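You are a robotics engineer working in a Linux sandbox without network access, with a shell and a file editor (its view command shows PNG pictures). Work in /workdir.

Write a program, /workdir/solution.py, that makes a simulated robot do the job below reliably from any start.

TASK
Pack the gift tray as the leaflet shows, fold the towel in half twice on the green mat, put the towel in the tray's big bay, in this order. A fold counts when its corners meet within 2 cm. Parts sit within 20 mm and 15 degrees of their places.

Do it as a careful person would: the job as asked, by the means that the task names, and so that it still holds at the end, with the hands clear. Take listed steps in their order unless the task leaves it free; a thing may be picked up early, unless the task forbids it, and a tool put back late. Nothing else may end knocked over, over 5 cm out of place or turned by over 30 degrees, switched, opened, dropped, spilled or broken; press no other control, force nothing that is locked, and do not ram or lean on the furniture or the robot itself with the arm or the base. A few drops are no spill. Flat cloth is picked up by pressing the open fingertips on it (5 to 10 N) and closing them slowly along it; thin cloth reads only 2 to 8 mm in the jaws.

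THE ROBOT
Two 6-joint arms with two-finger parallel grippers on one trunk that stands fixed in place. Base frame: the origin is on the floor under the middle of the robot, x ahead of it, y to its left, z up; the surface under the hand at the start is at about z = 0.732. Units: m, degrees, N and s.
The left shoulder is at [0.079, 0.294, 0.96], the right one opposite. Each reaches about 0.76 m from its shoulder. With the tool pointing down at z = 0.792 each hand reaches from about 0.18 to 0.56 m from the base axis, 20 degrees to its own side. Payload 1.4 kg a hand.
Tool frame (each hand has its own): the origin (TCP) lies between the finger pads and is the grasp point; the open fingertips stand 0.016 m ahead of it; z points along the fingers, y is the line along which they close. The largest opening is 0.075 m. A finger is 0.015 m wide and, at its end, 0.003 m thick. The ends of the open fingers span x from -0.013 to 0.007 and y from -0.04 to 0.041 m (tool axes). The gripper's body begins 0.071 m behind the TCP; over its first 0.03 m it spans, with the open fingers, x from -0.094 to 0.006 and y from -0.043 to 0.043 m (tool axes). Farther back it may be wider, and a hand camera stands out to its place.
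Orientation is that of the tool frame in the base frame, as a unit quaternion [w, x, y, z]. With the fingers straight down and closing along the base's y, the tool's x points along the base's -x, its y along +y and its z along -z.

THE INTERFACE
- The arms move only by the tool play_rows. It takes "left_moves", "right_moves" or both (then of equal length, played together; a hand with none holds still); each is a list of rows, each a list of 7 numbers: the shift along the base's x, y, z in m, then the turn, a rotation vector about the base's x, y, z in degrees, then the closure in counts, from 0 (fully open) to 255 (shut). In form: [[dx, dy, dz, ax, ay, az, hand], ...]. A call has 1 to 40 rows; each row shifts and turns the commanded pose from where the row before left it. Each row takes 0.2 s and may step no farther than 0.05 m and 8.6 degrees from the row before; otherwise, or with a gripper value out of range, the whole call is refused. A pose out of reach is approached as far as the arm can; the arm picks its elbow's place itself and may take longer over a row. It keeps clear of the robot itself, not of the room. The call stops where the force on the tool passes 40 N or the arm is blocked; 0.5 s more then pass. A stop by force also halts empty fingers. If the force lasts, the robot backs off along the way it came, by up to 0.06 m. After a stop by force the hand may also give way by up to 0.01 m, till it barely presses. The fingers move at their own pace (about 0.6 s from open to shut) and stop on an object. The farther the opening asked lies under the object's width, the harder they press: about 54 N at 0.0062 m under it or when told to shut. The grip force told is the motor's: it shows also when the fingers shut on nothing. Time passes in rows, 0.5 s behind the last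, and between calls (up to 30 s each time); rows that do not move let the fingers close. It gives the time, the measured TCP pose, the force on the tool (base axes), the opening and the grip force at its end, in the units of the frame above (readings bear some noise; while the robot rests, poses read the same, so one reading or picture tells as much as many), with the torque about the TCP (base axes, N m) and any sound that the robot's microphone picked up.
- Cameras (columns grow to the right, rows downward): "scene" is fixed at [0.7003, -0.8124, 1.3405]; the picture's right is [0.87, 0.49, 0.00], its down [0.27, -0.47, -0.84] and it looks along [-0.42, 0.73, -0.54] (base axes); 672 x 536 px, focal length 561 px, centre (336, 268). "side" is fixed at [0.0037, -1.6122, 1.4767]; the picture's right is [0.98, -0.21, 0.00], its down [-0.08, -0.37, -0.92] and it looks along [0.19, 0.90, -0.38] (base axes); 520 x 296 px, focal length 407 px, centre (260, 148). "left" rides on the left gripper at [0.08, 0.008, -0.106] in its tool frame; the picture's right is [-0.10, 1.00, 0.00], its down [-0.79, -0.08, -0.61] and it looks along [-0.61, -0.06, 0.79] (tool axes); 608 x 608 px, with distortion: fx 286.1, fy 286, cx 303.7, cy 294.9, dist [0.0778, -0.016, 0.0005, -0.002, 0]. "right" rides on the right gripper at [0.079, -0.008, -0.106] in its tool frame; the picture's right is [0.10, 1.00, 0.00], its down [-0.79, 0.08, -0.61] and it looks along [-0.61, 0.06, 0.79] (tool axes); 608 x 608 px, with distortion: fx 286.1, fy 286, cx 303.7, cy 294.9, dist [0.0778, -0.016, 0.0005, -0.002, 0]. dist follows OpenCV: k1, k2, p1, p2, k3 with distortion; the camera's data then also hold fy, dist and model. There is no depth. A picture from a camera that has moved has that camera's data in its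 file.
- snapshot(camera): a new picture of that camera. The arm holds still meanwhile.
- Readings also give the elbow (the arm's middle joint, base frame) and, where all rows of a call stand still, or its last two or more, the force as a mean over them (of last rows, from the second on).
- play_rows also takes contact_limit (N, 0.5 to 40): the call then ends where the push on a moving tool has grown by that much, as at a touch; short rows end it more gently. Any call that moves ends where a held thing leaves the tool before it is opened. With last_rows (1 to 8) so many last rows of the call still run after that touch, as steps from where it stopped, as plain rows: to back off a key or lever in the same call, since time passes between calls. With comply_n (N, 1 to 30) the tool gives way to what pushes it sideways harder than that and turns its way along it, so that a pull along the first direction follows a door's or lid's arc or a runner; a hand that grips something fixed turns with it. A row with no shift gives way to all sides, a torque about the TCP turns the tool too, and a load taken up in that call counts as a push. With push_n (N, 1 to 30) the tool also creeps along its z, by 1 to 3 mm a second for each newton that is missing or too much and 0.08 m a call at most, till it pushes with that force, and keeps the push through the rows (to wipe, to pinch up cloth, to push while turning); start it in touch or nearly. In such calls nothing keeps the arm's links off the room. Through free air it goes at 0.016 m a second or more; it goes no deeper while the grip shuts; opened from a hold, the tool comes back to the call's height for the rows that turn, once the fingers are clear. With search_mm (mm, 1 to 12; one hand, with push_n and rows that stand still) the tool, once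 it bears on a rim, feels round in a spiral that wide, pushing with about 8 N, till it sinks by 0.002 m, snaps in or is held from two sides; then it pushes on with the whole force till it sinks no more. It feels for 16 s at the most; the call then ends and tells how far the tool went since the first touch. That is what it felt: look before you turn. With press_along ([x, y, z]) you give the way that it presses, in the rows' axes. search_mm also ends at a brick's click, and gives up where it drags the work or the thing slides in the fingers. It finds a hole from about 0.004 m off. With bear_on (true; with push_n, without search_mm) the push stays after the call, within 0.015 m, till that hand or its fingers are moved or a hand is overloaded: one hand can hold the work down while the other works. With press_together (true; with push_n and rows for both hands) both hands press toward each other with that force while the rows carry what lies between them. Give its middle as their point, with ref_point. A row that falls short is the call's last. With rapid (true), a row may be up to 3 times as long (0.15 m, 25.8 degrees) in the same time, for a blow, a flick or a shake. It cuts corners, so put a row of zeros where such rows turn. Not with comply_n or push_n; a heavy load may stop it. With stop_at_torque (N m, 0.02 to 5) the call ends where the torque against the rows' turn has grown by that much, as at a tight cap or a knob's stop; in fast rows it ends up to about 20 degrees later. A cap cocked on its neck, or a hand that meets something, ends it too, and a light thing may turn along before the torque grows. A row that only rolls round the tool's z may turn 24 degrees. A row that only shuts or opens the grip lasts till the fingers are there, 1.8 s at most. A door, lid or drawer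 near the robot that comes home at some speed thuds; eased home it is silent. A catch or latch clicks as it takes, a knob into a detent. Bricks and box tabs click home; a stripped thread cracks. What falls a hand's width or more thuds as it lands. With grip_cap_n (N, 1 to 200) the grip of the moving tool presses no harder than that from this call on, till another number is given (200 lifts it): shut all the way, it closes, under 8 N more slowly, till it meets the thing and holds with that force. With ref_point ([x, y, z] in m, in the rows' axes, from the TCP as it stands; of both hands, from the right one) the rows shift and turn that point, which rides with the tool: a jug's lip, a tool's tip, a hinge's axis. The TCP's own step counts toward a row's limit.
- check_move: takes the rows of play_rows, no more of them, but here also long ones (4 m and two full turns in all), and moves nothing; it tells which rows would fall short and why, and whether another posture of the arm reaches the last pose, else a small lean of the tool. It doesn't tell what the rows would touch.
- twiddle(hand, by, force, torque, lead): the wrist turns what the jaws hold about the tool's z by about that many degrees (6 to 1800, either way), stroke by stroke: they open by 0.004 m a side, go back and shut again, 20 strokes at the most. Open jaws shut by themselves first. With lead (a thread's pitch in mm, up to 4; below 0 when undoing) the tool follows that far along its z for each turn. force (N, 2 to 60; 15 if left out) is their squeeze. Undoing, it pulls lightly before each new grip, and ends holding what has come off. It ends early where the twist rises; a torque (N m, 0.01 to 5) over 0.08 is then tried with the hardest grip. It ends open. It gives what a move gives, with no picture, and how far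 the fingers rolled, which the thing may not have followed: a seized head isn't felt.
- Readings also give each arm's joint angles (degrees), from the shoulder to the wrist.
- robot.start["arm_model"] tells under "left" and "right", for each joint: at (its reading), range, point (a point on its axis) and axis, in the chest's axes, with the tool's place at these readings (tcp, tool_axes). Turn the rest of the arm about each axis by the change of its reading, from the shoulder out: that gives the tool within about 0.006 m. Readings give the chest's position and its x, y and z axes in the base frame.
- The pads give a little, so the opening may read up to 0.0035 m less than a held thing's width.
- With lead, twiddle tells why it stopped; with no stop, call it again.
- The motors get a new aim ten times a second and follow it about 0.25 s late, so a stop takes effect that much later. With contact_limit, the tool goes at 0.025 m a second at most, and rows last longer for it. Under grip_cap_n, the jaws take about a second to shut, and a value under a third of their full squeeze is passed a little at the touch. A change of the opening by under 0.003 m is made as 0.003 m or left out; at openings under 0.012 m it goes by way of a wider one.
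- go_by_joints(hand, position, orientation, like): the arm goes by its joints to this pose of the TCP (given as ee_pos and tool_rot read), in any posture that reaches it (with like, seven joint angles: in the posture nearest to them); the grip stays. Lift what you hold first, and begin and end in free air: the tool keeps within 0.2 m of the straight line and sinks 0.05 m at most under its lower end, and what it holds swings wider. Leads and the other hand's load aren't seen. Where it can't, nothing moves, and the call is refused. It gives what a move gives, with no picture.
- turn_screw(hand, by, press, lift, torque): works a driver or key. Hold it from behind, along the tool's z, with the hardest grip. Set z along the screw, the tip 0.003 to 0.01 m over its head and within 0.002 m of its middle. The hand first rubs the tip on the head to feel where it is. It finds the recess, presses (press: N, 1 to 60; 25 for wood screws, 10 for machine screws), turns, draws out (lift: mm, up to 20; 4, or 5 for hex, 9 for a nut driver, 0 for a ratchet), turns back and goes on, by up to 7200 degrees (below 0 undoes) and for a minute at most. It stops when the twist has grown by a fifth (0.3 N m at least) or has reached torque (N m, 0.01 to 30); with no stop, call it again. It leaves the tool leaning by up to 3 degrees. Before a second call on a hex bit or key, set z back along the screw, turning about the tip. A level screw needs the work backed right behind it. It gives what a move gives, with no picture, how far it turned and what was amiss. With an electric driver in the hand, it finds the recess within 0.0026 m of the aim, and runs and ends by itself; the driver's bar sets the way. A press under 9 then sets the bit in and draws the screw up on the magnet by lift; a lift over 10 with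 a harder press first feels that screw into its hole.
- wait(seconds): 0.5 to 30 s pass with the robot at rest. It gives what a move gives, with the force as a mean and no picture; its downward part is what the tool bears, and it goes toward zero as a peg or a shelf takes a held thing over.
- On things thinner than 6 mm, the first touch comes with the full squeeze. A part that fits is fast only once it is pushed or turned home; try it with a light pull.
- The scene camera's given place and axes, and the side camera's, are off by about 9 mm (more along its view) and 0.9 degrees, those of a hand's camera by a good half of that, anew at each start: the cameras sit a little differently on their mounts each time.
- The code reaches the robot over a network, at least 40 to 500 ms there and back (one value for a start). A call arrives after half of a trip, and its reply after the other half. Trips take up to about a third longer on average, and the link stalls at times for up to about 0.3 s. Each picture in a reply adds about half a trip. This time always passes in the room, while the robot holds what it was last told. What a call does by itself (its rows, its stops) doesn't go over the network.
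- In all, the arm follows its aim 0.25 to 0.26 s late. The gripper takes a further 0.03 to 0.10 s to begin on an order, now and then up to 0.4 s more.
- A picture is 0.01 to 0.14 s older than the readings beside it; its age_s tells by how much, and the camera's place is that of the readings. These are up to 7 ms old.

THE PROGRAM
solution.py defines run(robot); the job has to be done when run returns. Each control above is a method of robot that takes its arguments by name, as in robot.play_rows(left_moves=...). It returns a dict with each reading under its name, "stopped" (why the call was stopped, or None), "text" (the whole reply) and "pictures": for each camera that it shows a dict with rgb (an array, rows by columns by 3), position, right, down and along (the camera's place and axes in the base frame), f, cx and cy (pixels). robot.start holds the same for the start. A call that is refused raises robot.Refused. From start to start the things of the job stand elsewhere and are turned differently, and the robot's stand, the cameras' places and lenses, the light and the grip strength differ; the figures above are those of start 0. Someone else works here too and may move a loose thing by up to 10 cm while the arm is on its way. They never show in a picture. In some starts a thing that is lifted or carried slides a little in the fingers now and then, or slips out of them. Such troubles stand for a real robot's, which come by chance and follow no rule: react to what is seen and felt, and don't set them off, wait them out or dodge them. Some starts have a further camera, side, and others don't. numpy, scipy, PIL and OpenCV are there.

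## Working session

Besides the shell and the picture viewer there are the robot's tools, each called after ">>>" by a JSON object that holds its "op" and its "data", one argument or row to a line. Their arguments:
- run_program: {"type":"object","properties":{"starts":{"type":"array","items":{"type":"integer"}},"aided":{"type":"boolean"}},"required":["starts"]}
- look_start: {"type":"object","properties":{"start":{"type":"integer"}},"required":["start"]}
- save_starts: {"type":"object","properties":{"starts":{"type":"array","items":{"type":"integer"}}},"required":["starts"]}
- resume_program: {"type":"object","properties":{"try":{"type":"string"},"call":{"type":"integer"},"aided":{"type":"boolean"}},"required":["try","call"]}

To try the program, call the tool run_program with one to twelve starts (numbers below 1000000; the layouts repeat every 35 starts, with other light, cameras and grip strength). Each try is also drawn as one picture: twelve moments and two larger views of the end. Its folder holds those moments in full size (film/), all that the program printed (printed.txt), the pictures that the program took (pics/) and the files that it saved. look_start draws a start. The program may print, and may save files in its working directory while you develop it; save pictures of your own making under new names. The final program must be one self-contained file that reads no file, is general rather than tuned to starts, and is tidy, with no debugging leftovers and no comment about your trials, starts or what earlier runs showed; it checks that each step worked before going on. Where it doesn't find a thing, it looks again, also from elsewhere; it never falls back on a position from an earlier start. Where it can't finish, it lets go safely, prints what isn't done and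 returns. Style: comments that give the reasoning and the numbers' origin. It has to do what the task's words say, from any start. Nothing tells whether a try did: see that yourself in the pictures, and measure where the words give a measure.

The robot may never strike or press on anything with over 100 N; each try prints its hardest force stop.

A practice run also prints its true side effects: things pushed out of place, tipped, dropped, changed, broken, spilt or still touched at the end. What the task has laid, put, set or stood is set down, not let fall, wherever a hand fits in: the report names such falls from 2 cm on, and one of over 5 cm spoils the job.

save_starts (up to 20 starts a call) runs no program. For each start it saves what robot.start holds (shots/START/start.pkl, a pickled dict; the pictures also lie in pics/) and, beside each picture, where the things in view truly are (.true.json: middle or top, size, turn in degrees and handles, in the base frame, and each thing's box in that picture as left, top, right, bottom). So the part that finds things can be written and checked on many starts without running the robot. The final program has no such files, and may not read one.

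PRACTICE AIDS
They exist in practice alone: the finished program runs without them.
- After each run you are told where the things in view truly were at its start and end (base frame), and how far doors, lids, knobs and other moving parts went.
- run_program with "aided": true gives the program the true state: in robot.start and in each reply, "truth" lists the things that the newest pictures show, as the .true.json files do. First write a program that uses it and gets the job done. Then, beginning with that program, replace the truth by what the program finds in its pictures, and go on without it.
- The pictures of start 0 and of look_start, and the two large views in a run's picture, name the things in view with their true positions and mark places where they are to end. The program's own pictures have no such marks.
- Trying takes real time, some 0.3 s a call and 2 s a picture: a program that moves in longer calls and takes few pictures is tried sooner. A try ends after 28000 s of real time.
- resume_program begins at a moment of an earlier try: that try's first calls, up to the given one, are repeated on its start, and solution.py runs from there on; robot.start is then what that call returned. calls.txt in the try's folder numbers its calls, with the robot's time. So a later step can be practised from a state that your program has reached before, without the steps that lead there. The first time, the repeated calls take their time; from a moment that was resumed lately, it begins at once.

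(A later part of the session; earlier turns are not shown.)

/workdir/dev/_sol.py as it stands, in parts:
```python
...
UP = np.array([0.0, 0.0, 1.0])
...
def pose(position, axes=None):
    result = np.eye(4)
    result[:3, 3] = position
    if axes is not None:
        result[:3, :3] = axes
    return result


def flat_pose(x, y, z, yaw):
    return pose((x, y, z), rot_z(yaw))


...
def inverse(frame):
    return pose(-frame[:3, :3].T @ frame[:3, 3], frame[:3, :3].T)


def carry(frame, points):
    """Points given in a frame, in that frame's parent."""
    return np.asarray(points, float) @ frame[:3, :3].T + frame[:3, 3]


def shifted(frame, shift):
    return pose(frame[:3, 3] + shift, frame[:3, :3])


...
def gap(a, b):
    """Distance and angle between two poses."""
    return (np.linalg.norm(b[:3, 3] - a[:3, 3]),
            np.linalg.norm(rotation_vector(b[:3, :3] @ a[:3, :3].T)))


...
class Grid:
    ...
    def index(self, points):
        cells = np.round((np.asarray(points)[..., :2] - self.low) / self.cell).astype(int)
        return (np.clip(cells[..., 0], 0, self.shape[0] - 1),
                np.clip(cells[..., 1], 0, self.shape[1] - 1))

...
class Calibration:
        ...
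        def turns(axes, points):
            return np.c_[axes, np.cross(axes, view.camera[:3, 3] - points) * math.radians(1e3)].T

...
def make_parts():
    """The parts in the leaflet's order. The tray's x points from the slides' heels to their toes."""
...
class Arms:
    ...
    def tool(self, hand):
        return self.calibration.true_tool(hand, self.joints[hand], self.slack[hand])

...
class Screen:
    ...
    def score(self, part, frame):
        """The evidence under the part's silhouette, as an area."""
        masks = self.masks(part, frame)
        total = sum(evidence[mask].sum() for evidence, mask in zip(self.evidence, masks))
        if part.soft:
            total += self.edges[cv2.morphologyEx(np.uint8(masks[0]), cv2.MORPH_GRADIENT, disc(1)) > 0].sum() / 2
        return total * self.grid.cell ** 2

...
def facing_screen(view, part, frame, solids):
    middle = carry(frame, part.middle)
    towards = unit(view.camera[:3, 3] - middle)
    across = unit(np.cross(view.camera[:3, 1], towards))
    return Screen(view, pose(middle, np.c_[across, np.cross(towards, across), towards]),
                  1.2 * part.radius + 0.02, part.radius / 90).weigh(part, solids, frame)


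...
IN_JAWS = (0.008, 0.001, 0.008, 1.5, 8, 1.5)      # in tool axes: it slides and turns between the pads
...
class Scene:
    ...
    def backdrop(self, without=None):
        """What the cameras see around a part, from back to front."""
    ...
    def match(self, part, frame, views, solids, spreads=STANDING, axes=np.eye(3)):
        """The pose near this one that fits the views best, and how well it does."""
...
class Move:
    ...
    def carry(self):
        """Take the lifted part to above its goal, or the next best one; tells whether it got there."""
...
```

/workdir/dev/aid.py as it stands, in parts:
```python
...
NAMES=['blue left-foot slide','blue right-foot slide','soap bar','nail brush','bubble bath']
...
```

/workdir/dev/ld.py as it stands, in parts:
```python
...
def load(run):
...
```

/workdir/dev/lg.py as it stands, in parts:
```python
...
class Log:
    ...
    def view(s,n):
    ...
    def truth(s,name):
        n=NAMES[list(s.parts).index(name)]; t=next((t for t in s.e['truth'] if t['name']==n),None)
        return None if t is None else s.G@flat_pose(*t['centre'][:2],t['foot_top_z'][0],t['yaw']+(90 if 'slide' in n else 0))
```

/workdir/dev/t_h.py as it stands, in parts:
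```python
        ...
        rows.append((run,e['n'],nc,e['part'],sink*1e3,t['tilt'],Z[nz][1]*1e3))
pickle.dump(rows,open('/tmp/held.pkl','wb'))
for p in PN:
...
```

```bash
cd /workdir/dev; nproc; free -g; cat > t_g.py <<'E'
from lg import *
import sys,glob
for f in sorted(glob.glob('/workdir/runs/031_*')):
    run=f.split('/')[-1]; L=Log(run)
    for e in L.L:
        if e.get('kind')!='held' or 'slide' not in e['part']: continue
        v=L.view(e['n']); p=L.parts[e['part']]; F=L.truth(p.name); t=next(t for t in e['truth'] if t['name']==NAMES[list(L.parts).index(p.name)])
        if t['tilt']>3: continue
        F[2,3]=carry(L.G,t['centre'])[2]-p.middle[2]-.0015
        sq=v.opening/.061; held=inverse(v.tool)@F; held[1,3]=(inverse(v.tool)@e['prior'])[1,3]
        S=v.tool@np.diag([1,sq,1,1])@held; B=L.sc.backdrop(p); o=[]
        for sunk in (0,.016):
            m=L.sc.match(p,shifted(S,-sunk*UP),[v],B,IN_JAWS,v.tool[:3,:3]); P=m.pose@np.linalg.inv(S)@v.tool@held
            o+=[((carry(P,p.middle)-carry(v.tool@held,p.middle))*1e3).round(),'t%d'%gap(P,v.tool@held)[1],'s%.0f q%.2f'%(m.score*1e6,m.quality)]
        print(run,e['n'],p.name,*o)
E
python3 t_g.py
```

```text
2
               total        used        free      shared  buff/cache   available
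Mem:               3           0           0           0           3           3
Swap:              0           0           0
031_start14 43 left slide [-1.  0.  2.] t2 s5482 q0.99 [ 3. -0. -0.] t6 s5639 q0.99
031_start14 46 left slide [-1. -4. -1.] t1 s4306 q0.81 [-1. -6. -1.] t2 s4694 q0.81
031_start14 67 left slide [ 1.  5. -6.] t0 s4537 q1.03 [  2.   9. -13.] t0 s5103 q1.09
031_start14 70 left slide [ 1. -0.  1.] t1 s3767 q0.81 [ 3.  0. -4.] t4 s3945 q0.83
031_start14 73 left slide [ 1. -0.  1.] t1 s3663 q0.79 [ 2.  0. -4.] t4 s3863 q0.81
031_start14 76 left slide [ 1. -0. -1.] t0 s3720 q0.82 [ 2. -0. -5.] t3 s3864 q0.82
031_start14 96 right slide [-2.  0.  2.] t1 s4133 q0.91 [-3.  0. -3.] t8 s4148 q0.91
031_start14 99 right slide [ 1. -0. -4.] t2 s2938 q0.68 [  6.  -0. -11.] t2 s2939 q0.69
031_start14 102 right slide [ 2. -0. -2.] t0 s3020 q0.70 [  5.  -1. -11.] t0 s2915 q0.67
031_start14 122 right slide [ 2.  0. -2.] t3 s2948 q0.69 [  6.   0. -11.] t2 s2967 q0.70
031_start15 45 left slide [-1.  0.  2.] t3 s5694 q0.99 [ 1. -0.  2.] t5 s5733 q0.99
031_start15 48 left slide [-1. -4.  1.] t2 s5550 q1.03 [-0. -3.  1.] t3 s5781 q1.02
031_start15 67 left slide [ 1.  2. -1.] t0 s4238 q0.86 [  0.   3. -11.] t8 s4141 q0.87
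031_start15 70 left slide [2. 0. 1.] t0 s4332 q0.89 [ 2.  0. -2.] t3 s4459 q0.88
031_start15 91 right slide [-3.  0.  3.] t3 s4786 q0.96 [-1.  0. -1.] t4 s4802 q0.97
031_start15 94 right slide [ 2. -0. -3.] t0 s4119 q0.88 [ 5. -0. -8.] t1 s4391 q0.91
031_start15 113 right slide [ 4.  0. -1.] t1 s3968 q0.82 [ 4.  0. -1.] t1 s4311 q0.83
031_start15 116 right slide [ 1. -0.  1.] t2 s4192 q0.84 [ 1. -0. -0.] t4 s4324 q0.85
031_start16 44 left slide [ 1. -0.  0.] t1 s4856 q0.98 [ 2. -0. -8.] t5 s5013 q0.95
031_start16 47 left slide [ 1.  0. -4.] t5 s4843 q1.02 [  4.  -0. -20.] t5 s5283 q1.08
031_start16 50 left slide [ 1.  0. -4.] t5 s4627 q0.96 [  4.   0. -20.] t2 s5146 q1.05
031_start16 71 left slide [ 2.  0. -1.] t0 s3627 q0.84 [ 5.  0. -4.] t0 s3821 q0.84
031_start16 96 right slide [-1.  0.  0.] t1 s4763 q0.93 [-1.  0. -5.] t6 s4853 q0.93
031_start16 99 right slide [ 1. -0. -5.] t2 s4739 q0.99 [  4.   0. -17.] t2 s5098 q1.04
031_start16 102 right slide [ 1.  0. -3.] t1 s4800 q1.00 [  4.   0. -16.] t1 s5027 q1.04
031_start16 120 right slide [-1.  0.  2.] t2 s3619 q0.80 [ 4.  0. -9.] t5 s3464 q0.80
031_start17 43 left slide [-1. -0.  2.] t1 s5253 q0.98 [3. 0. 1.] t5 s5490 q0.98
031_start17 46 left slide [-1. -4. -1.] t1 s4884 q0.94 [-0. -0. -5.] t3 s4889 q0.96
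031_start17 64 left slide [ 1.  4. -1.] t3 s4067 q0.90 [  1.   7. -12.] t3 s4071 q0.91
031_start17 67 left slide [-0. -0.  2.] t2 s4067 q0.87 [ 0. -0. -3.] t6 s4145 q0.86
031_start17 86 right slide [-1.  0.  0.] t0 s4350 q0.93 [  2.  -0. -11.] t5 s4345 q0.91
031_start17 110 right slide [ 1. -0. -1.] t2 s3606 q0.79 [  6.   0. -11.] t2 s3476 q0.78
031_start19 43 left slide [0. 1. 3.] t4 s4591 q0.96 [4. 0. 1.] t7 s4880 q0.98
031_start19 46 left slide [-0. -2.  1.] t0 s5199 q1.13 [-1. -5. -1.] t3 s5570 q1.13
031_start19 68 left slide [ 0.  1. -3.] t4 s4569 q0.95 [  1.   5. -15.] t8 s4474 q0.98
031_start19 71 left slide [-0.  0.  1.] t1 s4373 q0.91 [ 1.  0. -5.] t6 s4471 q0.92
031_start19 91 right slide [-3.  0.  1.] t3 s4585 q0.95 [-2.  0. -2.] t6 s4571 q0.95
031_start19 94 right slide [ 2.  0. -3.] t3 s3856 q0.85 [  5.   0. -11.] t1 s3904 q0.87
031_start19 114 right slide [-1. -0.  1.] t3 s3767 q0.78 [ 4.  0. -5.] t3 s3980 q0.82
031_start19 117 right slide [-2. -0.  1.] t0 s4059 q0.82 [-0. -0. -3.] t2 s4136 q0.83
031_start20 43 left slide [-3.  0.  2.] t3 s6054 q0.98 [ 1.  0. -0.] t7 s6157 q0.99
031_start20 46 left slide [-0. -1. -0.] t1 s5477 q1.01 [-1. -6. -1.] t2 s5789 q0.99
031_start20 65 left slide [-0. -0. -2.] t2 s4648 q0.88 [  0.   2. -10.] t4 s4612 q0.92
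031_start20 68 left slide [0. 0. 2.] t1 s4289 q0.85 [ 2.  0. -3.] t4 s4353 q0.86
031_start20 90 right slide [-2.  0.  2.] t1 s5093 q0.95 [-1.  0.  0.] t3 s5054 q0.96
031_start20 93 right slide [ 3. -0. -4.] t2 s4514 q0.91 [ 6.  1. -8.] t5 s4972 q0.94
031_start20 112 right slide [0. 1. 1.] t1 s4096 q0.82 [ 5.  1. -3.] t7 s4421 q0.86
031_start20 115 right slide [-1. -0.  1.] t0 s3890 q0.77 [-1. -0.  0.] t2 s3886 q0.76
031_start21 49 left slide [-3.  0.  4.] t1 s5037 q0.98 [ 0. -0.  3.] t3 s5214 q0.98
031_start21 52 left slide [ 0.  0. -0.] t0 s3526 q0.71 [-0. -1. -1.] t0 s3553 q0.70
031_start21 70 left slide [ 1.  0. -1.] t5 s5520 q1.08 [ 1.  5. -7.] t0 s5786 q1.12
031_start21 73 left slide [0. 0. 2.] t1 s4472 q0.88 [ 1.  0. -3.] t5 s4603 q0.88
031_start21 96 right slide [-3.  0.  2.] t3 s4657 q0.94 [-3.  0. -1.] t5 s4590 q0.95
031_start21 99 right slide [ 3.  0. -1.] t4 s3227 q0.70 [ 6. -0. -9.] t2 s3476 q0.73
031_start21 122 right slide [3. 0. 3.] t1 s4116 q0.88 [ 1.  1. -2.] t7 s4492 q0.91
031_start23 48 left slide [-1.  0.  3.] t2 s5167 q0.97 [3. 0. 1.] t6 s5429 q0.98
031_start23 51 left slide [-0. -0.  0.] t2 s5297 q1.07 [-1. -6. -1.] t0 s5721 q1.08
031_start23 72 left slide [ 1.  1. -3.] t2 s4849 q0.97 [ 1.  4. -9.] t2 s4733 q0.98
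031_start23 75 left slide [0. 0. 1.] t1 s4404 q0.90 [ 1.  0. -3.] t5 s4547 q0.90
031_start23 99 right slide [-3.  0.  1.] t2 s4821 q0.96 [-3.  0. -1.] t5 s4707 q0.97
031_start23 102 right slide [ 1.  0. -2.] t1 s4681 q0.99 [ 4. -0. -6.] t3 s4938 q1.00
031_start23 123 right slide [-0.  0.  3.] t0 s4280 q0.89 [-1.  0. -1.] t5 s4263 q0.87
031_start23 126 right slide [-1. -0.  1.] t0 s4159 q0.86 [-0. -0. -1.] t1 s4196 q0.85
031_start23 149 right slide [-1. -0.  2.] t0 s4768 q0.90 [-0. -0.  0.] t2 s4769 q0.90
```

```bash
cd /workdir/dev; cat > t_g.py <<'E'
from lg import *
import sys,glob
rows=pickle.load(open('/tmp/held.pkl','rb')); res=[]
runs=sorted({r[0] for r in rows})[int(sys.argv[1])::2]
for run in runs:
    try: L=Log(run)
    except Exception as x: print(run,repr(x)[:80]); continue
    L.sc.parts=make_parts(); L.parts={p.name:p for p in L.sc.parts}
    for _,n,nc,name,sink,tilt,w in [r for r in rows if r[0]==run]:
        if 'slide' in name or tilt>5: continue
        try: v=L.view(n)
        except Exception as x: print(run,repr(x)[:80]); break
        e=L.e; p=L.parts[name]; F=L.truth(name); t=next(t for t in e['truth'] if t['name']==NAMES[list(L.parts).index(name)])
        F[2,3]=carry(L.G,t['centre'])[2]-p.middle[2]-.001
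        F=min((F@flat_pose(0,0,0,u-p.turns[0]) for u in (p.turns if len(p.turns)<4 else range(360))),key=lambda f:gap(f,e['prior'])[1])
        held=inverse(v.tool)@F; held[1,3]=(inverse(v.tool)@e['prior'])[1,3]; T=v.tool@held
        S=shifted(T,(sink if sink>7 else 0)*1e-3*UP); B=L.sc.backdrop(p); o=[]
        for sunk in (0,.016):
            m=L.sc.match(p,shifted(S,-sunk*UP),[v],B,IN_JAWS,v.tool[:3,:3]); P=m.pose
            sc=facing_screen(v,p,S,B).score(p,P)
            o+=[((carry(P,p.middle)-carry(T,p.middle))*1e3).round(),gap(P,T)[1],m.score*1e6,m.quality,sc*1e6]
        res.append((run,n,name,sink,o))
pickle.dump(res,open(f'/tmp/g{sys.argv[1]}.pkl','wb'))
E
python3 t_g.py 0 & python3 t_g.py 1; wait; python3 - <<'E'
import pickle,numpy as np
R=pickle.load(open('/tmp/g0.pkl','rb'))+pickle.load(open('/tmp/g1.pkl','rb')); print(len(R))
for run,n,name,sink,o in sorted(R,key=lambda r:-r[4][9]/abs(r[4][4])):
    if sink>7 or o[9]>1.02*abs(o[4]) or np.abs(o[0]).max()>6: print(run,n,name,'sink %.0f'%sink,o[0],'t%.0f s%.0f q%.2f f%.0f'%tuple(o[1:5]),'|',o[5],'t%.0f s%.0f q%.2f f%.0f'%tuple(o[6:]),'ratio %.2f %.2f'%(o[7]/abs(o[2]),o[9]/abs(o[4])))
print(sum(o[7]>1.1*abs(o[2]) for *_,s,o in R if s<7))
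E
```

```text
255
024_start10 107 soap sink 25 [-0.  1. 27.] t5 s596 q0.33 f611 | [-0.  1.  5.] t9 s932 q0.38 f900 ratio 1.56 1.47
031_start14 227 brush sink 1 [ 1. -0. -0.] t1 s583 q0.32 f584 | [ 2.  0. -4.] t24 s849 q0.39 f836 ratio 1.46 1.43
024_start10 123 soap sink 25 [ 0. -1. 27.] t3 s705 q0.38 f713 | [-0. -1.  1.] t3 s1162 q0.47 f980 ratio 1.65 1.38
024_start10 119 soap sink 25 [ 1. -1. 24.] t6 s677 q0.39 f696 | [-0. -0. -0.] t2 s1110 q0.45 f952 ratio 1.64 1.37
024_start10 116 soap sink 25 [ 2. -3. 25.] t3 s684 q0.38 f698 | [ 0. -0.  1.] t2 s1023 q0.44 f954 ratio 1.49 1.37
024_start10 132 soap sink 24 [ 1. -1. 26.] t3 s700 q0.38 f709 | [ 1. -1.  0.] t4 s1023 q0.44 f964 ratio 1.46 1.36
024_start10 126 soap sink 26 [ 0. -0. 25.] t6 s671 q0.38 f694 | [-1.  1.  5.] t9 s942 q0.38 f923 ratio 1.40 1.33
024_start10 103 soap sink 25 [ 0. -1. 26.] t4 s681 q0.38 f691 | [ 0. -0.  5.] t10 s912 q0.37 f900 ratio 1.34 1.30
031_start15 144 soap sink 1 [-0.  0.  0.] t5 s352 q0.19 f365 | [ 0. -0. -1.] t12 s410 q0.24 f406 ratio 1.17 1.11
031_start15 142 soap sink 1 [-1.  0. -1.] t7 s666 q0.36 f695 | [ 2. -0. -4.] t16 s753 q0.45 f756 ratio 1.13 1.09
031_start21 170 soap sink 0 [-6.  1.  3.] t3 s752 q0.36 f783 | [-11.   2.   2.] t6 s737 q0.38 f818 ratio 0.98 1.04
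031_start15 140 soap sink 0 [0. 0. 0.] t5 s932 q0.50 f945 | [ 0. -0. -2.] t12 s1000 q0.58 f983 ratio 1.07 1.04
031_start20 139 soap sink 1 [-2.  1.  1.] t2 s483 q0.35 f490 | [ 2. -0. -1.] t5 s522 q0.37 f507 ratio 1.08 1.04
031_start21 167 soap sink 2 [-1.  0.  4.] t5 s1254 q0.61 f1279 | [-4.  1.  6.] t8 s1259 q0.59 f1323 ratio 1.00 1.03
022_start18 209 soap sink 1 [1. 0. 1.] t7 s963 q0.40 f993 | [ 4.  0. -4.] t13 s1076 q0.47 f1026 ratio 1.12 1.03
022_start7 224 bottle sink 1 [ 1. -1. -0.] t0 s1327 q0.66 f1329 | [ 5. -6. -3.] t7 s1493 q0.72 f1365 ratio 1.13 1.03
024_start34 253 bottle sink 19 [-6.  1.  6.] t1 s1366 q0.86 f1327 | [-3.  0.  2.] t1 s1536 q0.91 f1347 ratio 1.12 1.01
024_start13 269 bottle sink 8 [-1.  1.  2.] t1 s1401 q0.74 f1421 | [ 4. -3. -2.] t3 s1572 q0.79 f1439 ratio 1.12 1.01
024_start34 256 bottle sink 23 [-2.  2.  4.] t2 s1245 q0.82 f1160 | [-1.  1.  3.] t1 s1327 q0.83 f1167 ratio 1.07 1.01
024_start34 151 soap sink 16 [-1.  0.  1.] t2 s1556 q0.64 f1433 | [ 0. -1.  0.] t2 s1604 q0.65 f1439 ratio 1.03 1.00
024_start13 266 bottle sink 8 [-1.  0.  2.] t2 s1340 q0.71 f1362 | [ 4. -3. -2.] t1 s1491 q0.74 f1368 ratio 1.11 1.00
022_start18 266 brush sink 20 [-3. -0.  3.] t3 s985 q0.52 f968 | [-3. -0.  3.] t3 s1031 q0.52 f971 ratio 1.05 1.00
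022_start13 328 bottle sink 8 [ 0. -0. -0.] t1 s1531 q0.78 f1463 | [ 3. -2. -2.] t1 s1597 q0.80 f1463 ratio 1.04 1.00
022_start13 331 bottle sink 9 [-0.  0.  1.] t0 s1603 q0.81 f1526 | [ 2. -2. -1.] t1 s1679 q0.82 f1525 ratio 1.05 1.00
022_start18 262 brush sink 20 [-1. -2.  2.] t4 s1522 q0.82 f1469 | [-1. -1.  1.] t2 s1588 q0.82 f1468 ratio 1.04 1.00
022_start7 255 bottle sink 12 [-2.  1. -1.] t1 s1435 q0.78 f1387 | [-1.  0. -2.] t0 s1538 q0.79 f1385 ratio 1.07 1.00
024_start34 148 soap sink 14 [ 3. -3. -1.] t2 s2236 q0.92 f1926 | [ 3. -4. -2.] t2 s2153 q0.91 f1921 ratio 0.96 1.00
022_start7 252 bottle sink 12 [-3.  2. -1.] t1 s1492 q0.79 f1442 | [-1.  1. -2.] t1 s1603 q0.81 f1438 ratio 1.07 1.00
024_start10 110 soap sink 25 [ 1. -0.  5.] t13 s1099 q0.43 f995 | [0. 1. 3.] t8 s997 q0.41 f976 ratio 0.91 0.98
031_start15 146 soap sink 1 [-22.   4.  -2.] t19 s602 q0.30 f800 | [-8.  2. -9.] t19 s650 q0.33 f701 ratio 1.08 0.88
30
```

```bash
cd /workdir; sed -n '/^#240 /,/^#283 /p' runs/031_start21/out.txt | cut -c1-200; echo; sed -n '/^#238 /,/^#260 /p' runs/031_start14/out.txt | cut -c1-200;  echo; sed -n '/^#228 /,/^#240 /p' runs/031_start17/out.txt | cut -c1-200
```

```text
#240 t439.6 (846+4.0) 16  r [0.4886, -0.0137, 0.8385] [ 36  52  62  50 109  43] F [-3.1, -2.1, -0.1] w 0.075 0.0  
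#241 snap right idx 63 (1.5)
RECHECK brush True (500,-13,736|81 t0) err [ 1 -1 -1] yaw 1 truetilt 0 q0.71 s1.00 
#242 t442.1 (852+2.9) 9  r [0.4898, -0.016, 0.7861] [ 36  54  70  38 109  42] F [0.7, 0.6, 0.2] w 0.075 0.1  
#243 snap right idx 64 (1.4)
RECHECK brush True (502,-14,736|82 t0) err [ 3 -2 -1] yaw 2 truetilt 0 q0.61 s1.00 
#244 t444.1 (856+2.0) 6  r [0.4917, -0.0182, 0.7587] [ 36  58  70  34 108  41] F [-0.9, -1.5, 1.5] w 0.075 0.1  
#245 t445.3 (858+2.1) 3  r [0.4908, -0.0172, 0.756] [ 36  58  71  33 108  40] F [0.9, 1.3, 0.1] w 0.075 0.1  
#246 t447.0 (861+4.0) 3  r [0.4903, -0.0173, 0.7551] [ 36  58  71  33 108  40] F [6.4, 4.7, -0.7] w 0.0594 19.2  
#247 t448.4 (865+2.1) 2  r [0.4902, -0.0174, 0.7547] [ 36  58  71  33 108  40] F [1.5, 1.0, 0.1] w 0.0592 48.4  
#248 t450.1 (867+3.1) 6  r [0.4891, -0.0192, 0.7864] [ 36  54  69  39 108  40] F [-2.2, -1.6, -3.2] w 0.0592 48.3  
#249 snap right idx 65 (1.5)
INHAND brush (500,-14,766|82 t0) err [ 3  0 -3] yaw 1 truetilt 1 q0.70 s0.97 w 0.0592
#250 t452.0 (872+2.1) 3  r [0.4881, -0.0183, 0.7951] [ 36  54  69  40 108  40] F [0.3, 0.3, -2.1] w 0.0592 48.3  
#251 t459.7 (874+10.9) 36  r [0.5829, -0.5505, 0.812] [-27  72  31  55  78 -25] F [-2.9, 1.1, 0.4] w 0.0592 48.8  
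#252 snap right idx 66 (1.5)
INHAND brush (600,-549,793|90 t2) err [ 3 -1 -4] yaw 2 truetilt 0 q0.45 s0.96 w 0.0592
#253 t462.6 (887+4.3) 9  r [0.5724, -0.5464, 0.8052] [-27  70  34  55  79 -26] F [3.6, -1.6, -0.4] w 0.0592 48.3  
#254 t464.8 (891+3.4) 8  r [0.5716, -0.5463, 0.81] [-27  71  33  56  79 -26] F [0.2, 1.0, -0.8] w 0.0592 47.9  
#255 t467.9 (894+5.3) 13  r [0.5826, -0.5523, 0.7748] [-27  74  35  49  80 -26] F [-1.4, 0.3, 1.2] w 0.0592 48.1  
FAILED lower brush
#256 t470.7 (900+5.0) 11  r [0.5787, -0.5493, 0.8025] [-27  72  32  55  80 -25] F [-0.2, 0.2, -0.2] w 0.0592 48.4  
#257 snap right idx 67 (2.1)
INHAND brush (595,-547,783|90 t1) err [ 3  1 -3] yaw 1 truetilt 1 q0.62 s0.95 w 0.0592
#258 t473.4 (907+4.0) 8  r [0.5793, -0.5488, 0.8039] [-27  72  32  54  80 -25] F [2.6, -1.9, -0.1] w 0.0592 47.9  
#259 t475.6 (911+3.5) 8  r [0.5822, -0.5504, 0.799] [-27  71  35  51  79 -25] F [1.1, -0.7, 0.0] w 0.0592 48.1  
#260 snap right idx 68 (1.6)
INHAND brush (599,-549,781|90 t3) err [ 2  0 -3] yaw 1 truetilt 1 q0.66 s0.97 w 0.0592
#261 t478.4 (917+4.7) 9  r [0.5749, -0.5471, 0.7984] [-27  72  31  56  79 -25] F [-1.4, 0.2, -0.4] w 0.0592 48.2  
#262 t480.6 (921+3.5) 8  r [0.5718, -0.5464, 0.7942] [-27  72  33  55  80 -25] F [4.5, -2.7, -0.8] w 0.0592 48.0  
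FAILED lower brush
#263 t483.3 (925+5.2) 11  r [0.5659, -0.5415, 0.8303] [-27  68  34  58  80 -25] F [-0.8, -0.4, -1.6] w 0.0592 47.9  
#264 snap right idx 69 (1.6)
INHAND brush (581,-540,811|90 t1) err [ 3  1 -3] yaw 1 truetilt 3 q0.69 s0.95 w 0.0592
#265 t486.1 (932+3.9) 8  r [0.5661, -0.541, 0.8311] [-27  68  34  59  80 -26] F [0.2, 0.2, -0.9] w 0.0592 48.8  
#266 t488.7 (936+4.0) 10  r [0.5843, -0.5504, 0.8005] [-27  72  32  53  79 -25] F [1.9, 0.3, 0.3] w 0.0592 48.5  
#267 snap right idx 70 (1.5)
INHAND brush (600,-549,783|90 t3) err [ 1 -1 -2] yaw 1 truetilt 1 q0.56 s0.96 w 0.0592
#268 t491.7 (942+4.8) 10  r [0.5726, -0.544, 0.7963] [-27  72  34  55  80 -25] F [3.2, -1.8, -1.3] w 0.0592 48.5  
#269 t493.9 (947+2.7) 8  r [0.5707, -0.5451, 0.7999] [-27  71  35  55  80 -25] F [4.2, -2.1, -0.3] w 0.0592 48.9  
FAILED lower brush
#270 t496.6 (950+3.7) 11  r [0.5649, -0.5409, 0.8357] [-27  67  33  60  80 -25] F [0.3, 0.4, -2.1] w 0.0592 48.4  
#271 snap right idx 71 (1.9)
INHAND brush (580,-539,817|90 t1) err [ 2  0 -2] yaw 1 truetilt 3 q0.52 s0.96 w 0.0592
#272 t499.4 (956+3.5) 8  r [0.5653, -0.5399, 0.8361] [-26  67  34  60  80 -25] F [2.4, -1.1, -0.8] w 0.0592 47.8  
#273 t502.0 (959+4.1) 10  r [0.5824, -0.5494, 0.7999] [-27  71  34  52  79 -25] F [0.7, 0.4, 0.2] w 0.0592 48.1  
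#274 snap right idx 72 (1.4)
INHAND brush (598,-548,784|90 t3) err [ 1 -2  0] yaw 1 truetilt 1 q0.58 s0.96 w 0.0592
#275 t504.8 (965+4.0) 9  r [0.5713, -0.5451, 0.7962] [-27  71  34  54  80 -25] F [2.3, -1.3, -0.4] w 0.0592 48.4  
#276 t506.9 (969+3.5) 8  r [0.5713, -0.545, 0.8011] [-27  71  34  55  80 -25] F [5.0, -1.7, -1.0] w 0.0592 47.9  
FAILED lower brush
#277 t509.9 (973+4.5) 12  r [0.566, -0.5416, 0.8368] [-27  68  31  61  80 -25] F [-0.3, -0.6, -2.4] w 0.0592 48.3  
#278 snap right idx 73 (1.5)
INHAND brush (581,-540,818|90 t1) err [ 2  0 -2] yaw 1 truetilt 3 q0.47 s0.97 w 0.0592
FAILED deliver brush
#279 t513.8 (979+4.0) 14  r [0.5682, -0.5423, 0.7936] [-27  68  42  49  80 -25] F [0.7, -0.8, 0.2] w 0.0592 48.0  
#280 t514.9 (983+1.3) 2  r [0.5685, -0.5429, 0.7928] [-27  68  42  50  80 -25] F [1.5, -0.2, 0.4] w 0.0651 0.0  
#281 t518.1 (985+2.9) 13  r [0.5649, -0.5394, 0.8465] [-26  67  31  62  80 -25] F [-1.8, 1.3, -0.7] w 0.0651 0.1  
#282 snap right idx 74 (1.5)
LOSE brush [ 0.584 -0.54   0.747]
#283 t519.6 (989+1.7) 3  l [0.2887, 0.3103, 0.9698] [ -2  -4 110  69  90  -2] F [1.6, -0.6, 1.7] w 0.075 0.1  

#238 t457.6 (807+1.9) 3  l [0.2886, 0.3106, 0.971] [ -2  -4 110  69  90  -2] F [1.0, -1.1, 0.5] w 0.075 0.0  
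#239 t460.7 (809+3.3) 11  r [0.5251, -0.5076, 0.8711] [-21  40  77  37 109  36] F [3.2, -1.7, -0.1] w 0.075 0.0  
#240 snap right idx 61 (1.8)
INSPECTED brush (540,-549,735|90 t0) err [ 2  0 -1] yaw 0 truetilt 0 True
CHECKPOINT 240
PLAN bottle left c5.3 tilt21 pin [ 0. -0. 45.] hd-14 w29 o49 goal (445,-16,736|-20 t0) 0.9s
#241 t465.3 (816+3.5) 10  r [0.2807, -0.4199, 0.9726] [-28   0 106  69  90  -3] F [2.1, 0.1, 1.2] w 0.075 0.0  
#242 t468.2 (819+3.1) 10  l [0.5701, 0.2899, 0.8455] [ 1 51 62 48 89 -1] F [-4.1, 0.3, 0.5] w 0.05 0.1  
#243 snap left idx 62 (1.4)
RECHECK bottle True (574,292,730|17 t0) err [-1  1  0] yaw -0 truetilt 0 q0.79 s1.00 
#244 t470.8 (824+1.9) 7  l [0.5721, 0.2921, 0.8154] [ 1 52 67 41 90  4] F [1.5, 0.2, 0.6] w 0.05 0.0  
#245 t472.2 (826+1.1) 3  l [0.5692, 0.2922, 0.8116] [ 1 52 67 42 91  4] F [-4.1, -0.1, -0.2] w 0.05 0.1  
#246 t473.6 (827+1.1) 3  l [0.569, 0.2922, 0.8108] [ 1 52 67 41 91  4] F [1.7, 0.6, -0.1] w 0.05 0.0  
#247 snap left idx 63 (1.4)
RECHECK bottle True (574,293,730|20 t0) err [-1  1  0] yaw -0 truetilt 0 q0.82 s1.00 
FAILED approach bottle
PLAN bottle left c5.4 tilt21 pin [ 0. -0. 45.] hd-14 w29 o49 goal (445,-16,736|-20 t0) 0.8s
#248 t476.4 (830+2.3) 3  l [0.5695, 0.2927, 0.8384] [ 1 51 63 47 92  7] F [-0.2, 0.2, -1.3] w 0.05 0.0  
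#249 snap left idx 64 (1.6)
RECHECK bottle True (573,292,730|25 t0) err [-2  1  0] yaw 0 truetilt 0 q0.79 s1.00 
#250 t478.9 (834+1.9) 6  l [0.5724, 0.2941, 0.8237] [ 1 51 66 42 94 12] F [-0.9, 0.0, 1.3] w 0.05 0.0  
#251 t480.5 (836+1.4) 4  l [0.57, 0.2924, 0.8144] [ 1 52 67 42 94 12] F [3.9, -0.1, 0.7] w 0.05 0.2  
#252 snap left idx 65 (1.4)
RECHECK bottle True (574,292,730|28 t0) err [-1  0  0] yaw 0 truetilt 0 q0.80 s1.00 
FAILED approach bottle
PLAN bottle left c5.4 tilt21 pin [ 0. -0. 45.] hd-30 w29 o49 goal (444,-16,736|-20 t0) 0.9s
#253 t483.7 (840+3.2) 4  l [0.5676, 0.292, 0.836] [ 1 51 64 46 90  1] F [-9.0, -0.4, -1.4] w 0.05 0.1  
#254 snap left idx 66 (1.5)
RECHECK bottle True (574,292,730|31 t0) err [-1  1  0] yaw 0 truetilt 0 q0.81 s1.00 
#255 t486.0 (845+1.8) 5  l [0.5727, 0.2915, 0.8234] [ 1 52 66 42 90  2] F [-1.1, -1.1, 0.8] w 0.05 0.1  
#256 t487.6 (847+1.5) 4  l [0.5712, 0.2929, 0.8144] [ 1 52 67 42 90  3] F [-8.1, -0.3, 1.3] w 0.05 0.0  
#257 snap left idx 67 (1.5)
RECHECK bottle True (574,292,730|34 t0) err [-1  1  0] yaw 0 truetilt 0 q0.80 s1.00 
#258 t490.0 (850+2.2) 6  l [0.5708, 0.2932, 0.7837] [ 1 55 69 37 91  6] F [-0.1, 0.9, 0.7] w 0.05 0.0  
#259 t491.6 (852+2.5) 3  l [0.5697, 0.2938, 0.7807] [ 1 55 70 36 92  6] F [-5.7, -0.3, 0.9] w 0.031 19.3  
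#260 t492.8 (855+1.8) 2  l [0.5698, 0.294, 0.7809] [ 1 55 70 36 92  6] F [-0.6, 0.0, 0.6] w 0.0306 48.3  

#228 t403.1 (817+4.6) 9  r [0.2825, -0.4205, 0.9714] [-28   0 106  68  90  -2] F [3.1, -0.6, -0.1] w 0.0749 0.0  
#229 t405.3 (822+2.5) 8  l [0.453, 0.2751, 0.844] [  4  27 102  35  91  -2] F [-3.7, 0.4, 0.3] w 0.0498 0.2  
#230 snap left idx 61 (1.5)
RECHECK bottle True (467,274,730|29 t0) err [-1  1  0] yaw -0 truetilt 0 q0.88 s1.00 
#231 t407.5 (826+2.3) 6  l [0.4557, 0.2765, 0.8169] [  4  30 104  29  93   2] F [-3.0, 0.7, 0.2] w 0.0498 0.0  
#232 t408.8 (828+1.2) 3  l [0.4548, 0.2772, 0.8157] [  4  30 105  28  93   2] F [0.9, 0.5, 1.6] w 0.0498 0.0  
#233 t410.0 (830+2.0) 3  l [0.4537, 0.2777, 0.8139] [  4  30 105  28  93   2] F [1.3, -0.1, 2.1] w 0.0498 0.1  
#234 snap left idx 62 (1.5)
RECHECK bottle True (467,275,730|31 t0) err [-1  2  0] yaw 0 truetilt 0 q0.90 s1.00 
FAILED approach bottle
PLAN bottle left c4.7 tilt18 pin [ 0.  0. 45.] hd-30 w30 o50 goal (405,-19,736|-20 t0) 1.5s
#235 t413.2 (835+2.3) 3  l [0.4508, 0.2768, 0.8392] [  4  28 102  35  94   4] F [-2.6, 0.0, -1.1] w 0.0498 0.0  
#236 snap left idx 63 (1.4)
RECHECK bottle True (467,274,730|34 t0) err [-1  1  0] yaw 0 truetilt 0 q0.87 s1.00 
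#237 t415.3 (839+2.2) 6  l [0.4564, 0.2772, 0.8207] [  4  30 104  30  94   7] F [-0.1, 0.5, 1.6] w 0.0498 0.1  
#238 t416.6 (841+1.5) 3  l [0.454, 0.2777, 0.8153] [  4  30 105  29  94   7] F [-0.5, -0.5, 1.2] w 0.0498 0.1  
#239 t417.8 (842+1.4) 3  l [0.4529, 0.2773, 0.8128] [  4  30 105  29  95   7] F [-0.3, 1.0, 0.0] w 0.0498 0.1  
#240 snap left idx 64 (1.4)
```

```bash
cd /workdir; cat src/b_calib.py | sed -n '1,410p' | grep -n "def \|^class \|^[A-Z_]* =" ; sed -n '/^class Calibration/,/def refine/p' src/b_calib.py
```

```text
7:def sample(image, pixels):
14:def disc(radius):
18:def grown(mask, radius):
22:def opened(mask, radius):
26:def fill_hull(image, pixels, value):
31:def outline_points(colours, inside, outside, least_area):
59:class View:
62:    def __init__(self, picture, hand=None, joints=None, slack=None, opening=None):
74:    def classify(self, gains):
87:    def pixels_of(self, local):
98:    def project(self, points):
101:    def depths(self, points):
104:    def shows(self, point):
110:    def rays(self, pixels):
118:    def on_plane(self, pixels, z):
123:    def mask_hand(self, mount):
138:    def fixture_edges(self):
147:class Grid:
150:    def __init__(self, low, high, cell):
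156:    def lookup(self, view, z):
160:    def gather(self, views, z, layer):
165:    def index(self, points):
170:    def local(self, frame):
175:TABLE_GRID = Grid((0.0, -0.95), (1.0, 0.85), 0.005)
178:def find_rectangle(evidence, half, yaws=range(-88, 92, 4)):
204:ARM_TYPICAL = np.array([0] * 6 + [0, 0.04, 0.1, 0.65, 1.0, 0] + [0, -0.8, 0] + [0] * 9, float)
205:ARM_SPREAD = np.array([0.8, 1.2, 1.2, 2.5, 2.0, 1.2] + [0.01, 0.08, 0.15, 0.5, 0.6, 0.5]
207:BACKLASH = np.array([0.12, 0.07, 0.03, 0.02, 0.04, 0.03])    # degrees that a joint trails
208:JOINT_SCATTER = 0.06    # degrees per joint that this model leaves unexplained
209:EDGE_NOISE = 1.2        # px; far above the scatter, as neighbouring edge points err together
212:def nominal_mount(hand):
220:def moved_mount(hand, change):
225:def fit_mount(hand, views):
244:    def outline(change):
250:    def contrast(shift):
274:def outline_misses(camera, rays, place, half, heights):
285:class Calibration:
293:    def __init__(self):
297:    def place(self, which):
301:    def mat(self):
306:    def tray(self):
310:    def reset(self, which, values, covariance):
315:    def set_mount(self, hand, change, covariance):
319:    def mount(self, hand):
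322:    def base(self, hand):
327:    def joint_errors(self, hand, joints):
331:    def true_tool(self, hand, joints, slack=0.0):
336:    def rough_joints(self, hand, tools):
340:    def joints_for(self, hand, tool):
347:    def locate(self, view, scatter=0.0):
351:    def camera_slopes(self, view):
355:        def turns(axes, points):
358:        def shifts(axes):
366:    def misses(self, view, edges, change=np.zeros(12)):
375:    def refine(self, views, tolerances, with_tray=True, expected=None):
class Calibration:
    """What is known of both arms' errors and of where the mat and the tray lie.

    Every picture that shows their outlines refines it, as in a Kalman filter.
    """
    ARM = {"left": slice(0, 24), "right": slice(24, 48)}
    MAT, TRAY = slice(48, 51), slice(51, 54)      # x and y in mm, yaw in degrees

    def __init__(self):
        self.state = np.r_[ARM_TYPICAL, ARM_TYPICAL, np.zeros(6)]
        self.covariance = np.diag(np.r_[ARM_SPREAD, ARM_SPREAD, [40, 40, 8] * 2] ** 2)

    def place(self, which):
        return self.state[which] * (1e-3, 1e-3, 1)

    @property
    def mat(self):
        x, y, yaw = self.place(self.MAT)
        return flat_pose(x, y, MAT_Z, yaw)

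    @property
    def tray(self):
        x, y, yaw = self.place(self.TRAY)
        return flat_pose(x, y, TRAY_FLOOR_Z, yaw)

    def reset(self, which, values, covariance):
        self.state[which] = values
        self.covariance[which, :] = self.covariance[:, which] = 0
        self.covariance[which, which] = covariance

    def set_mount(self, hand, change, covariance):
        first = self.ARM[hand].start
        self.reset(slice(first + MOUNT.start, first + MOUNT.stop), change, covariance)

    def mount(self, hand):
        return moved_mount(hand, self.state[self.ARM[hand]][MOUNT])

    def base(self, hand):
        errors = self.state[self.ARM[hand]]
        turn = rotation(errors[BASE_TURN])
        return pose(ARM_BASE[hand] - turn @ ARM_BASE[hand] + errors[BASE_SHIFT] * 1e-3, turn)

    def joint_errors(self, hand, joints):
        errors = self.state[self.ARM[hand]]
        return errors[OFFSET] + errors[SAG] * gravity_torques(*arm_chain(hand, joints))

    def true_tool(self, hand, joints, slack=0.0):
        """Where the tool truly is at these joint readings."""
        true_joints = joints + self.joint_errors(hand, joints) + slack
        return self.base(hand) @ arm_chain(hand, true_joints)[0]

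    def rough_joints(self, hand, tools):
        """For an array of tool poses, the joint readings, leaving out the arm's sag."""
        return solve_arm(hand, inverse(self.base(hand)) @ tools) - self.state[self.ARM[hand]][OFFSET]

    def joints_for(self, hand, tool):
        """The joint readings at which the tool truly has this pose; NaN if it is out of reach."""
        joints = self.rough_joints(hand, tool)
        if np.isnan(joints).any():
            return joints
        return joints - self.state[self.ARM[hand]][SAG] * gravity_torques(*arm_chain(hand, joints))

    def locate(self, view, scatter=0.0):
        view.tool = self.true_tool(view.hand, view.joints, view.slack + scatter)
        view.camera = view.tool @ self.mount(view.hand)

    def camera_slopes(self, view):
        """How each error of the arm turns (degrees) and shifts (mm) the view's camera."""
        chain = arm_chain(view.hand, view.joints)

        def turns(axes, points):
            return np.c_[axes, np.cross(axes, view.camera[:3, 3] - points) * math.radians(1e3)].T

        def shifts(axes):
            return np.c_[np.zeros((3, 3)), axes].T

        joints, tool = turns(chain[2], chain[1]), view.tool[:3, :3].T
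        return np.hstack([joints, joints * gravity_torques(*chain),
                          turns(np.eye(3), ARM_BASE[view.hand]), shifts(np.eye(3)),
                          turns(tool, view.camera[:3, 3]), shifts(tool)])

    def misses(self, view, edges, change=np.zeros(12)):
        """Misses of the mat's and the tray's outline, after a change of camera and places."""
        camera = pose(view.camera[:3, 3] + change[3:6] * 1e-3,
                      rotation(change[:3]) @ view.camera[:3, :3])
        mat, tray = (self.place(which) + step * (1e-3, 1e-3, 1)
                     for which, step in ((self.MAT, change[6:9]), (self.TRAY, change[9:])))
        return (outline_misses(camera, edges[0], mat, MAT_HALF, [MAT_Z]),
                outline_misses(camera, edges[1], tray, TRAY_HALF, [TABLE_Z, TRAY_TOP_Z]))

    def refine(self, views, tolerances, with_tray=True, expected=None):
```

```bash
cd /workdir; grep -v "^#" runs/031_start10/out.txt | cut -c1-200 | head -30; cat dev/t_plan.py dev/allplan.sh dev/truthsight.py; grep -h "^PLAN .*slide.*pin \[ *[78]" runs/0[23]*/out.txt | cut -c1-150; grep -l "^PLAN .*slide.*pin \[ *[78]" runs/0[23]*/out.txt
```

```text
FOUND left slide (282,366,730|-36 t0) err [-1 -2 -1] yaw -2 truetilt 0
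FOUND right slide (326,203,730|6 t0) err [ 0  2 -1] yaw 1 truetilt 0
FOUND soap (613,219,730|129 t0) err [1 0 0] yaw 0 truetilt 0
FOUND brush (436,337,730|28 t0) err [ 0  0 -1] yaw 0 truetilt 0
FOUND bottle (592,344,730|-1 t0) err [-1  0  0] yaw 0 truetilt 0
explore 14s
CHECKPOINT 34
RSS 388
PLAN left slide left c16.8 tilt14 pin [80.  0. 16.] hd0 w65 o75 goal (393,-16,736|20 t0) 1.4s
RECHECK left slide True (285,367,730|-33 t0) err [ 2 -1 -1] yaw 1 truetilt 0 q0.99 s0.48 
RECHECK left slide True (284,367,730|-33 t0) err [ 1 -1 -1] yaw 0 truetilt 0 q0.99 s0.47 
LOSE left slide [0.284 0.367 0.76 ]
FAILED close left slide
EXAMINED left slide True [0.267 0.382 0.76 ]
SEARCHED left slide (268,382,730|-34 t0) err [ 1  0 -1] yaw 0 truetilt 0 2s
PLAN left slide left c24.1 tilt14 pin [80.  0. 16.] hd12 w68 o75 goal (393,-16,736|20 t0) 7.1s
RECHECK left slide True (270,382,730|-35 t0) err [ 3  0 -1] yaw -1 truetilt 0 q0.99 s0.50 
RECHECK left slide True (270,380,730|-34 t0) err [ 3 -2 -1] yaw 0 truetilt 0 q0.99 s0.48 
LOSE left slide [0.27 0.38 0.76]
FAILED close left slide
EXAMINED left slide True [0.243 0.384 0.76 ]
SEARCHED left slide (245,384,730|-28 t0) err [ 1 -1 -1] yaw 0 truetilt 0 2s
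PLAN left slide left c20.0 tilt12 pin [80.  0. 16.] hd0 w65 o75 goal (393,34,736|20 t0) 1.4s
RECHECK left slide True (246,384,730|-28 t0) err [ 1 -1 -1] yaw 0 truetilt 0 q0.98 s0.52 
RECHECK left slide True (246,384,730|-28 t0) err [ 1 -1 -1] yaw 0 truetilt 0 q0.99 s0.51 
LOSE left slide [0.245 0.383 0.76 ]
FAILED close left slide
EXAMINED left slide True [0.225 0.393 0.76 ]
SEARCHED left slide (226,392,730|-21 t0) err [ 2 -1 -1] yaw -0 truetilt 0 2s
PLAN NONE left slide
from ld import *
import json,glob,sys
def truth(s):
    T={}
    for k in (s,s+35):
        for f in glob.glob(f'../shots/{k}/pics/*.true.json'):
            for t in json.load(open(f))['things']: T[t['name']]=t
    return T
def setup(s):
    T=truth(s); arms=Arms(FakeRobot(pickle.load(open(f'../shots/{s}/start.pkl','rb')))); m=T['green mat']['top']; c=arms.calibration
    c.state[48:]=[m[0]*1e3,m[1]*1e3,0,m[0]*1e3,m[1]*1e3-425,0]; sc=Scene(arms)
    L=T.get('leaflet',dict(centre=[m[0]+.33,m[1]-.15],yaw=-90))
    sc.surroundings=[carry(flat_pose(*L['centre'][:2],TABLE_Z,L['yaw']+90),LEAFLET),carry(c.mat,box_corners((-.6,.508,0),(.7,.9,1))),carry(c.tray,NEIGHBOURS)]
    for p,n in zip(sc.parts,NAMES): t=T[n]; p.pose=flat_pose(*t['centre'][:2],t['foot_top_z'][0],t['yaw']+(90 if 'slide' in n else 0))
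    return sc
def desc(p,pl):
    g=p.grips[pl.grip]; tilt=np.degrees(np.arcsin(-(p.pose@g)[2,0])); pin=(g[:3,3]+g[:3,:3]@PINCH)*1e3
    return '%s c%.1f t%d h%d pin(%d,%d,%d) w%d o%d%s'%(pl.hand[0],pl.cost,tilt,round(np.degrees(np.arctan2(-g[0,1],g[1,1]))),*pin.round(),p.width(pl.grip)*1e3,pl.opening*1e3,' SKEW' if p.holds[pl.grip]!=pl.grip else '')
def why(sc,p):
    P=Planner(sc,p); st=P.strain('left',p.pose[None],p.grips)[0]; gs=np.flatnonzero(np.isfinite(st)); n=[]
    for sp in (Space([]),Space(sc.surroundings+ROBOT_SOLIDS),P.space): P.space=sp; n.append(sum(bool(P.approach('left',g)) for g in gs))
    return f'({p.pose[0,3]:.3f},{p.pose[1,3]:.3f},{yaw_of(p.pose):.0f}) r={np.linalg.norm(p.pose[:2,3]-ARM_BASE["left"][:2]):.3f} ik {len(gs)} table/walls/all {n}'
if __name__=='__main__':
  for s in map(int,sys.argv[1:]):
    sc=setup(s); t=time.time(); L=[]
    for p in sc.parts:
        txt=p.name[:7]+':'; home=Planner(sc,p).places()[0][0]
        for k in range(3):
            pl=Planner(sc,p).next_move()
            if pl is None: 
                t1=time.time(); w=Planner(sc,p).tug()
                if w is None: txt+=' NONE!!! '+why(sc,p); break
                txt+=' TUG %s %s %s z%s %.0fs'%(w[0],carry(inverse(p.pose)@w[1],(0,0,.016)).round(3),w[2].round(3),w[1][:3,2].round(2),time.time()-t1); p.pose=shifted(p.pose,w[2]); continue
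            txt+=' '+desc(p,pl); p.pose=pl.goal
            if sc.in_tray(pl.goal):
                if np.linalg.norm(pl.goal[:3,3]-home[:3,3])>.001: txt+=' LEEWAY'+str(((pl.goal[:3,3]-home[:3,3])*1e3).round())+str(round(yaw_of(pl.goal)))
                break
            txt+=' ->(%.2f,%.2f,%d)'%(*pl.goal[:2,3],yaw_of(pl.goal))
        p.pose=home; L.append(txt)
        if p.name=='brush': p.pose=shifted(p.pose,(0,.007,0))
    print(s,'%.0fs'%(time.time()-t),'\n   '.join(L),flush=True)
(python3 t_plan.py $(seq 0 17) > /tmp/a.txt &  python3 t_plan.py $(seq 18 34) > /tmp/b.txt; wait); cat /tmp/a.txt /tmp/b.txt | awk '/^[0-9]/{s=$1} /NONE|LEEWAY|SKEW|h-*90 pin.18|c1[7-9]\.|c[2-9][0-9]\./{print s, $0}'
def true_pose(tap,arms,part,like=None):
    n=NAMES[['left slide','right slide','soap','brush','bottle'].index(part.name)]; t=tap.T[n]
    F=gauge(arms,tap.T)@flat_pose(*t['centre'][:2],t['foot_top_z'][0],t['yaw']+(90 if 'slide' in n else 0))
    if like is not None:
        F=min((F@flat_pose(0,0,0,u-part.turns[0]) for u in (part.turns if len(part.turns)<4 else range(360))),key=lambda f:gap(f,like)[1])
    return F,t
def brief(t): return {k:v for k,v in t.items() if k not in('name','box','handles','kind')}
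def _recheck(self,part,views):
    tap=self.arms.robot; F,t=true_pose(tap,self.arms,part,part.pose); d=inverse(part.pose)@F
    out('RECHECK',part.name,(d[:3,3]*1e3).round(1),round(yaw_of(d),1),brief(t)); tap.log[-1].update(part=part.name,kind='rest',prior=part.pose,state=self.arms.calibration.state.copy())
    part.pose=F; return True
def _in_hand(self,part,held,view):
    tap=self.arms.robot; P=view.tool@held; F,t=true_pose(tap,self.arms,part,P); d=inverse(P)@F
    out('INHAND',part.name,(d[:3,3]*1e3).round(1),round(yaw_of(d),1),'w',view.opening,brief(t)); tap.log[-1].update(part=part.name,kind='held',prior=P,state=self.arms.calibration.state.copy())
    return held
Scene.recheck=_recheck; Scene.in_hand=_in_hand
_nm=Scene.next_move
def _next(self,part):
    t=time.time(); pl=_nm(self,part)
    if pl:
        g=part.grips[pl.grip]; T=part.pose@g
        out('PLAN',part.name,pl.hand,'c%.1f'%pl.cost,'tilt%d'%np.degrees(np.arcsin(-T[2,0])),'pin',((g[:3,3]+g[:3,:3]@PINCH)*1e3).round(),'hd%d'%np.degrees(np.arctan2(-g[0,1],g[1,1])),'w%d o%d'%(part.width(pl.grip)*1e3,pl.opening*1e3),'goal',pl.goal[:3,3].round(3),round(yaw_of(pl.goal)),'%.1fs'%(time.time()-t))
    return pl
Scene.next_move=_next
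def _search(self,part):
    tap=self.arms.robot; hand=min(HANDS,key=lambda h:np.linalg.norm(self.arms.tool(h)[:3,3]-part.hint)); self.arms.grip([hand],OPEN,rows=2)
    self.look(hand); tap.snapshot('scene'); F,t=true_pose(tap,self.arms,part); out('SEARCH',part.name,part.hint,brief(t)); tap.log[-2].update(part=part.name,kind='lost'); part.pose=F
    if t['tilt']>20: raise Trouble('toppled '+part.name)
Scene.search=_search
PLAN left slide left c16.8 tilt14 pin [80.  0. 16.] hd0 w65 o75 goal (393,-16,736|20 t0) 1.1s
PLAN left slide left c16.8 tilt14 pin [80.  0. 16.] hd0 w65 o75 goal (393,-16,736|20 t0) 1.4s
PLAN left slide left c24.1 tilt14 pin [80.  0. 16.] hd12 w68 o75 goal (393,-16,736|20 t0) 7.1s
PLAN left slide left c20.0 tilt12 pin [80.  0. 16.] hd0 w65 o75 goal (393,34,736|20 t0) 1.4s
runs/024_start10/out.txt
runs/031_start10/out.txt
```

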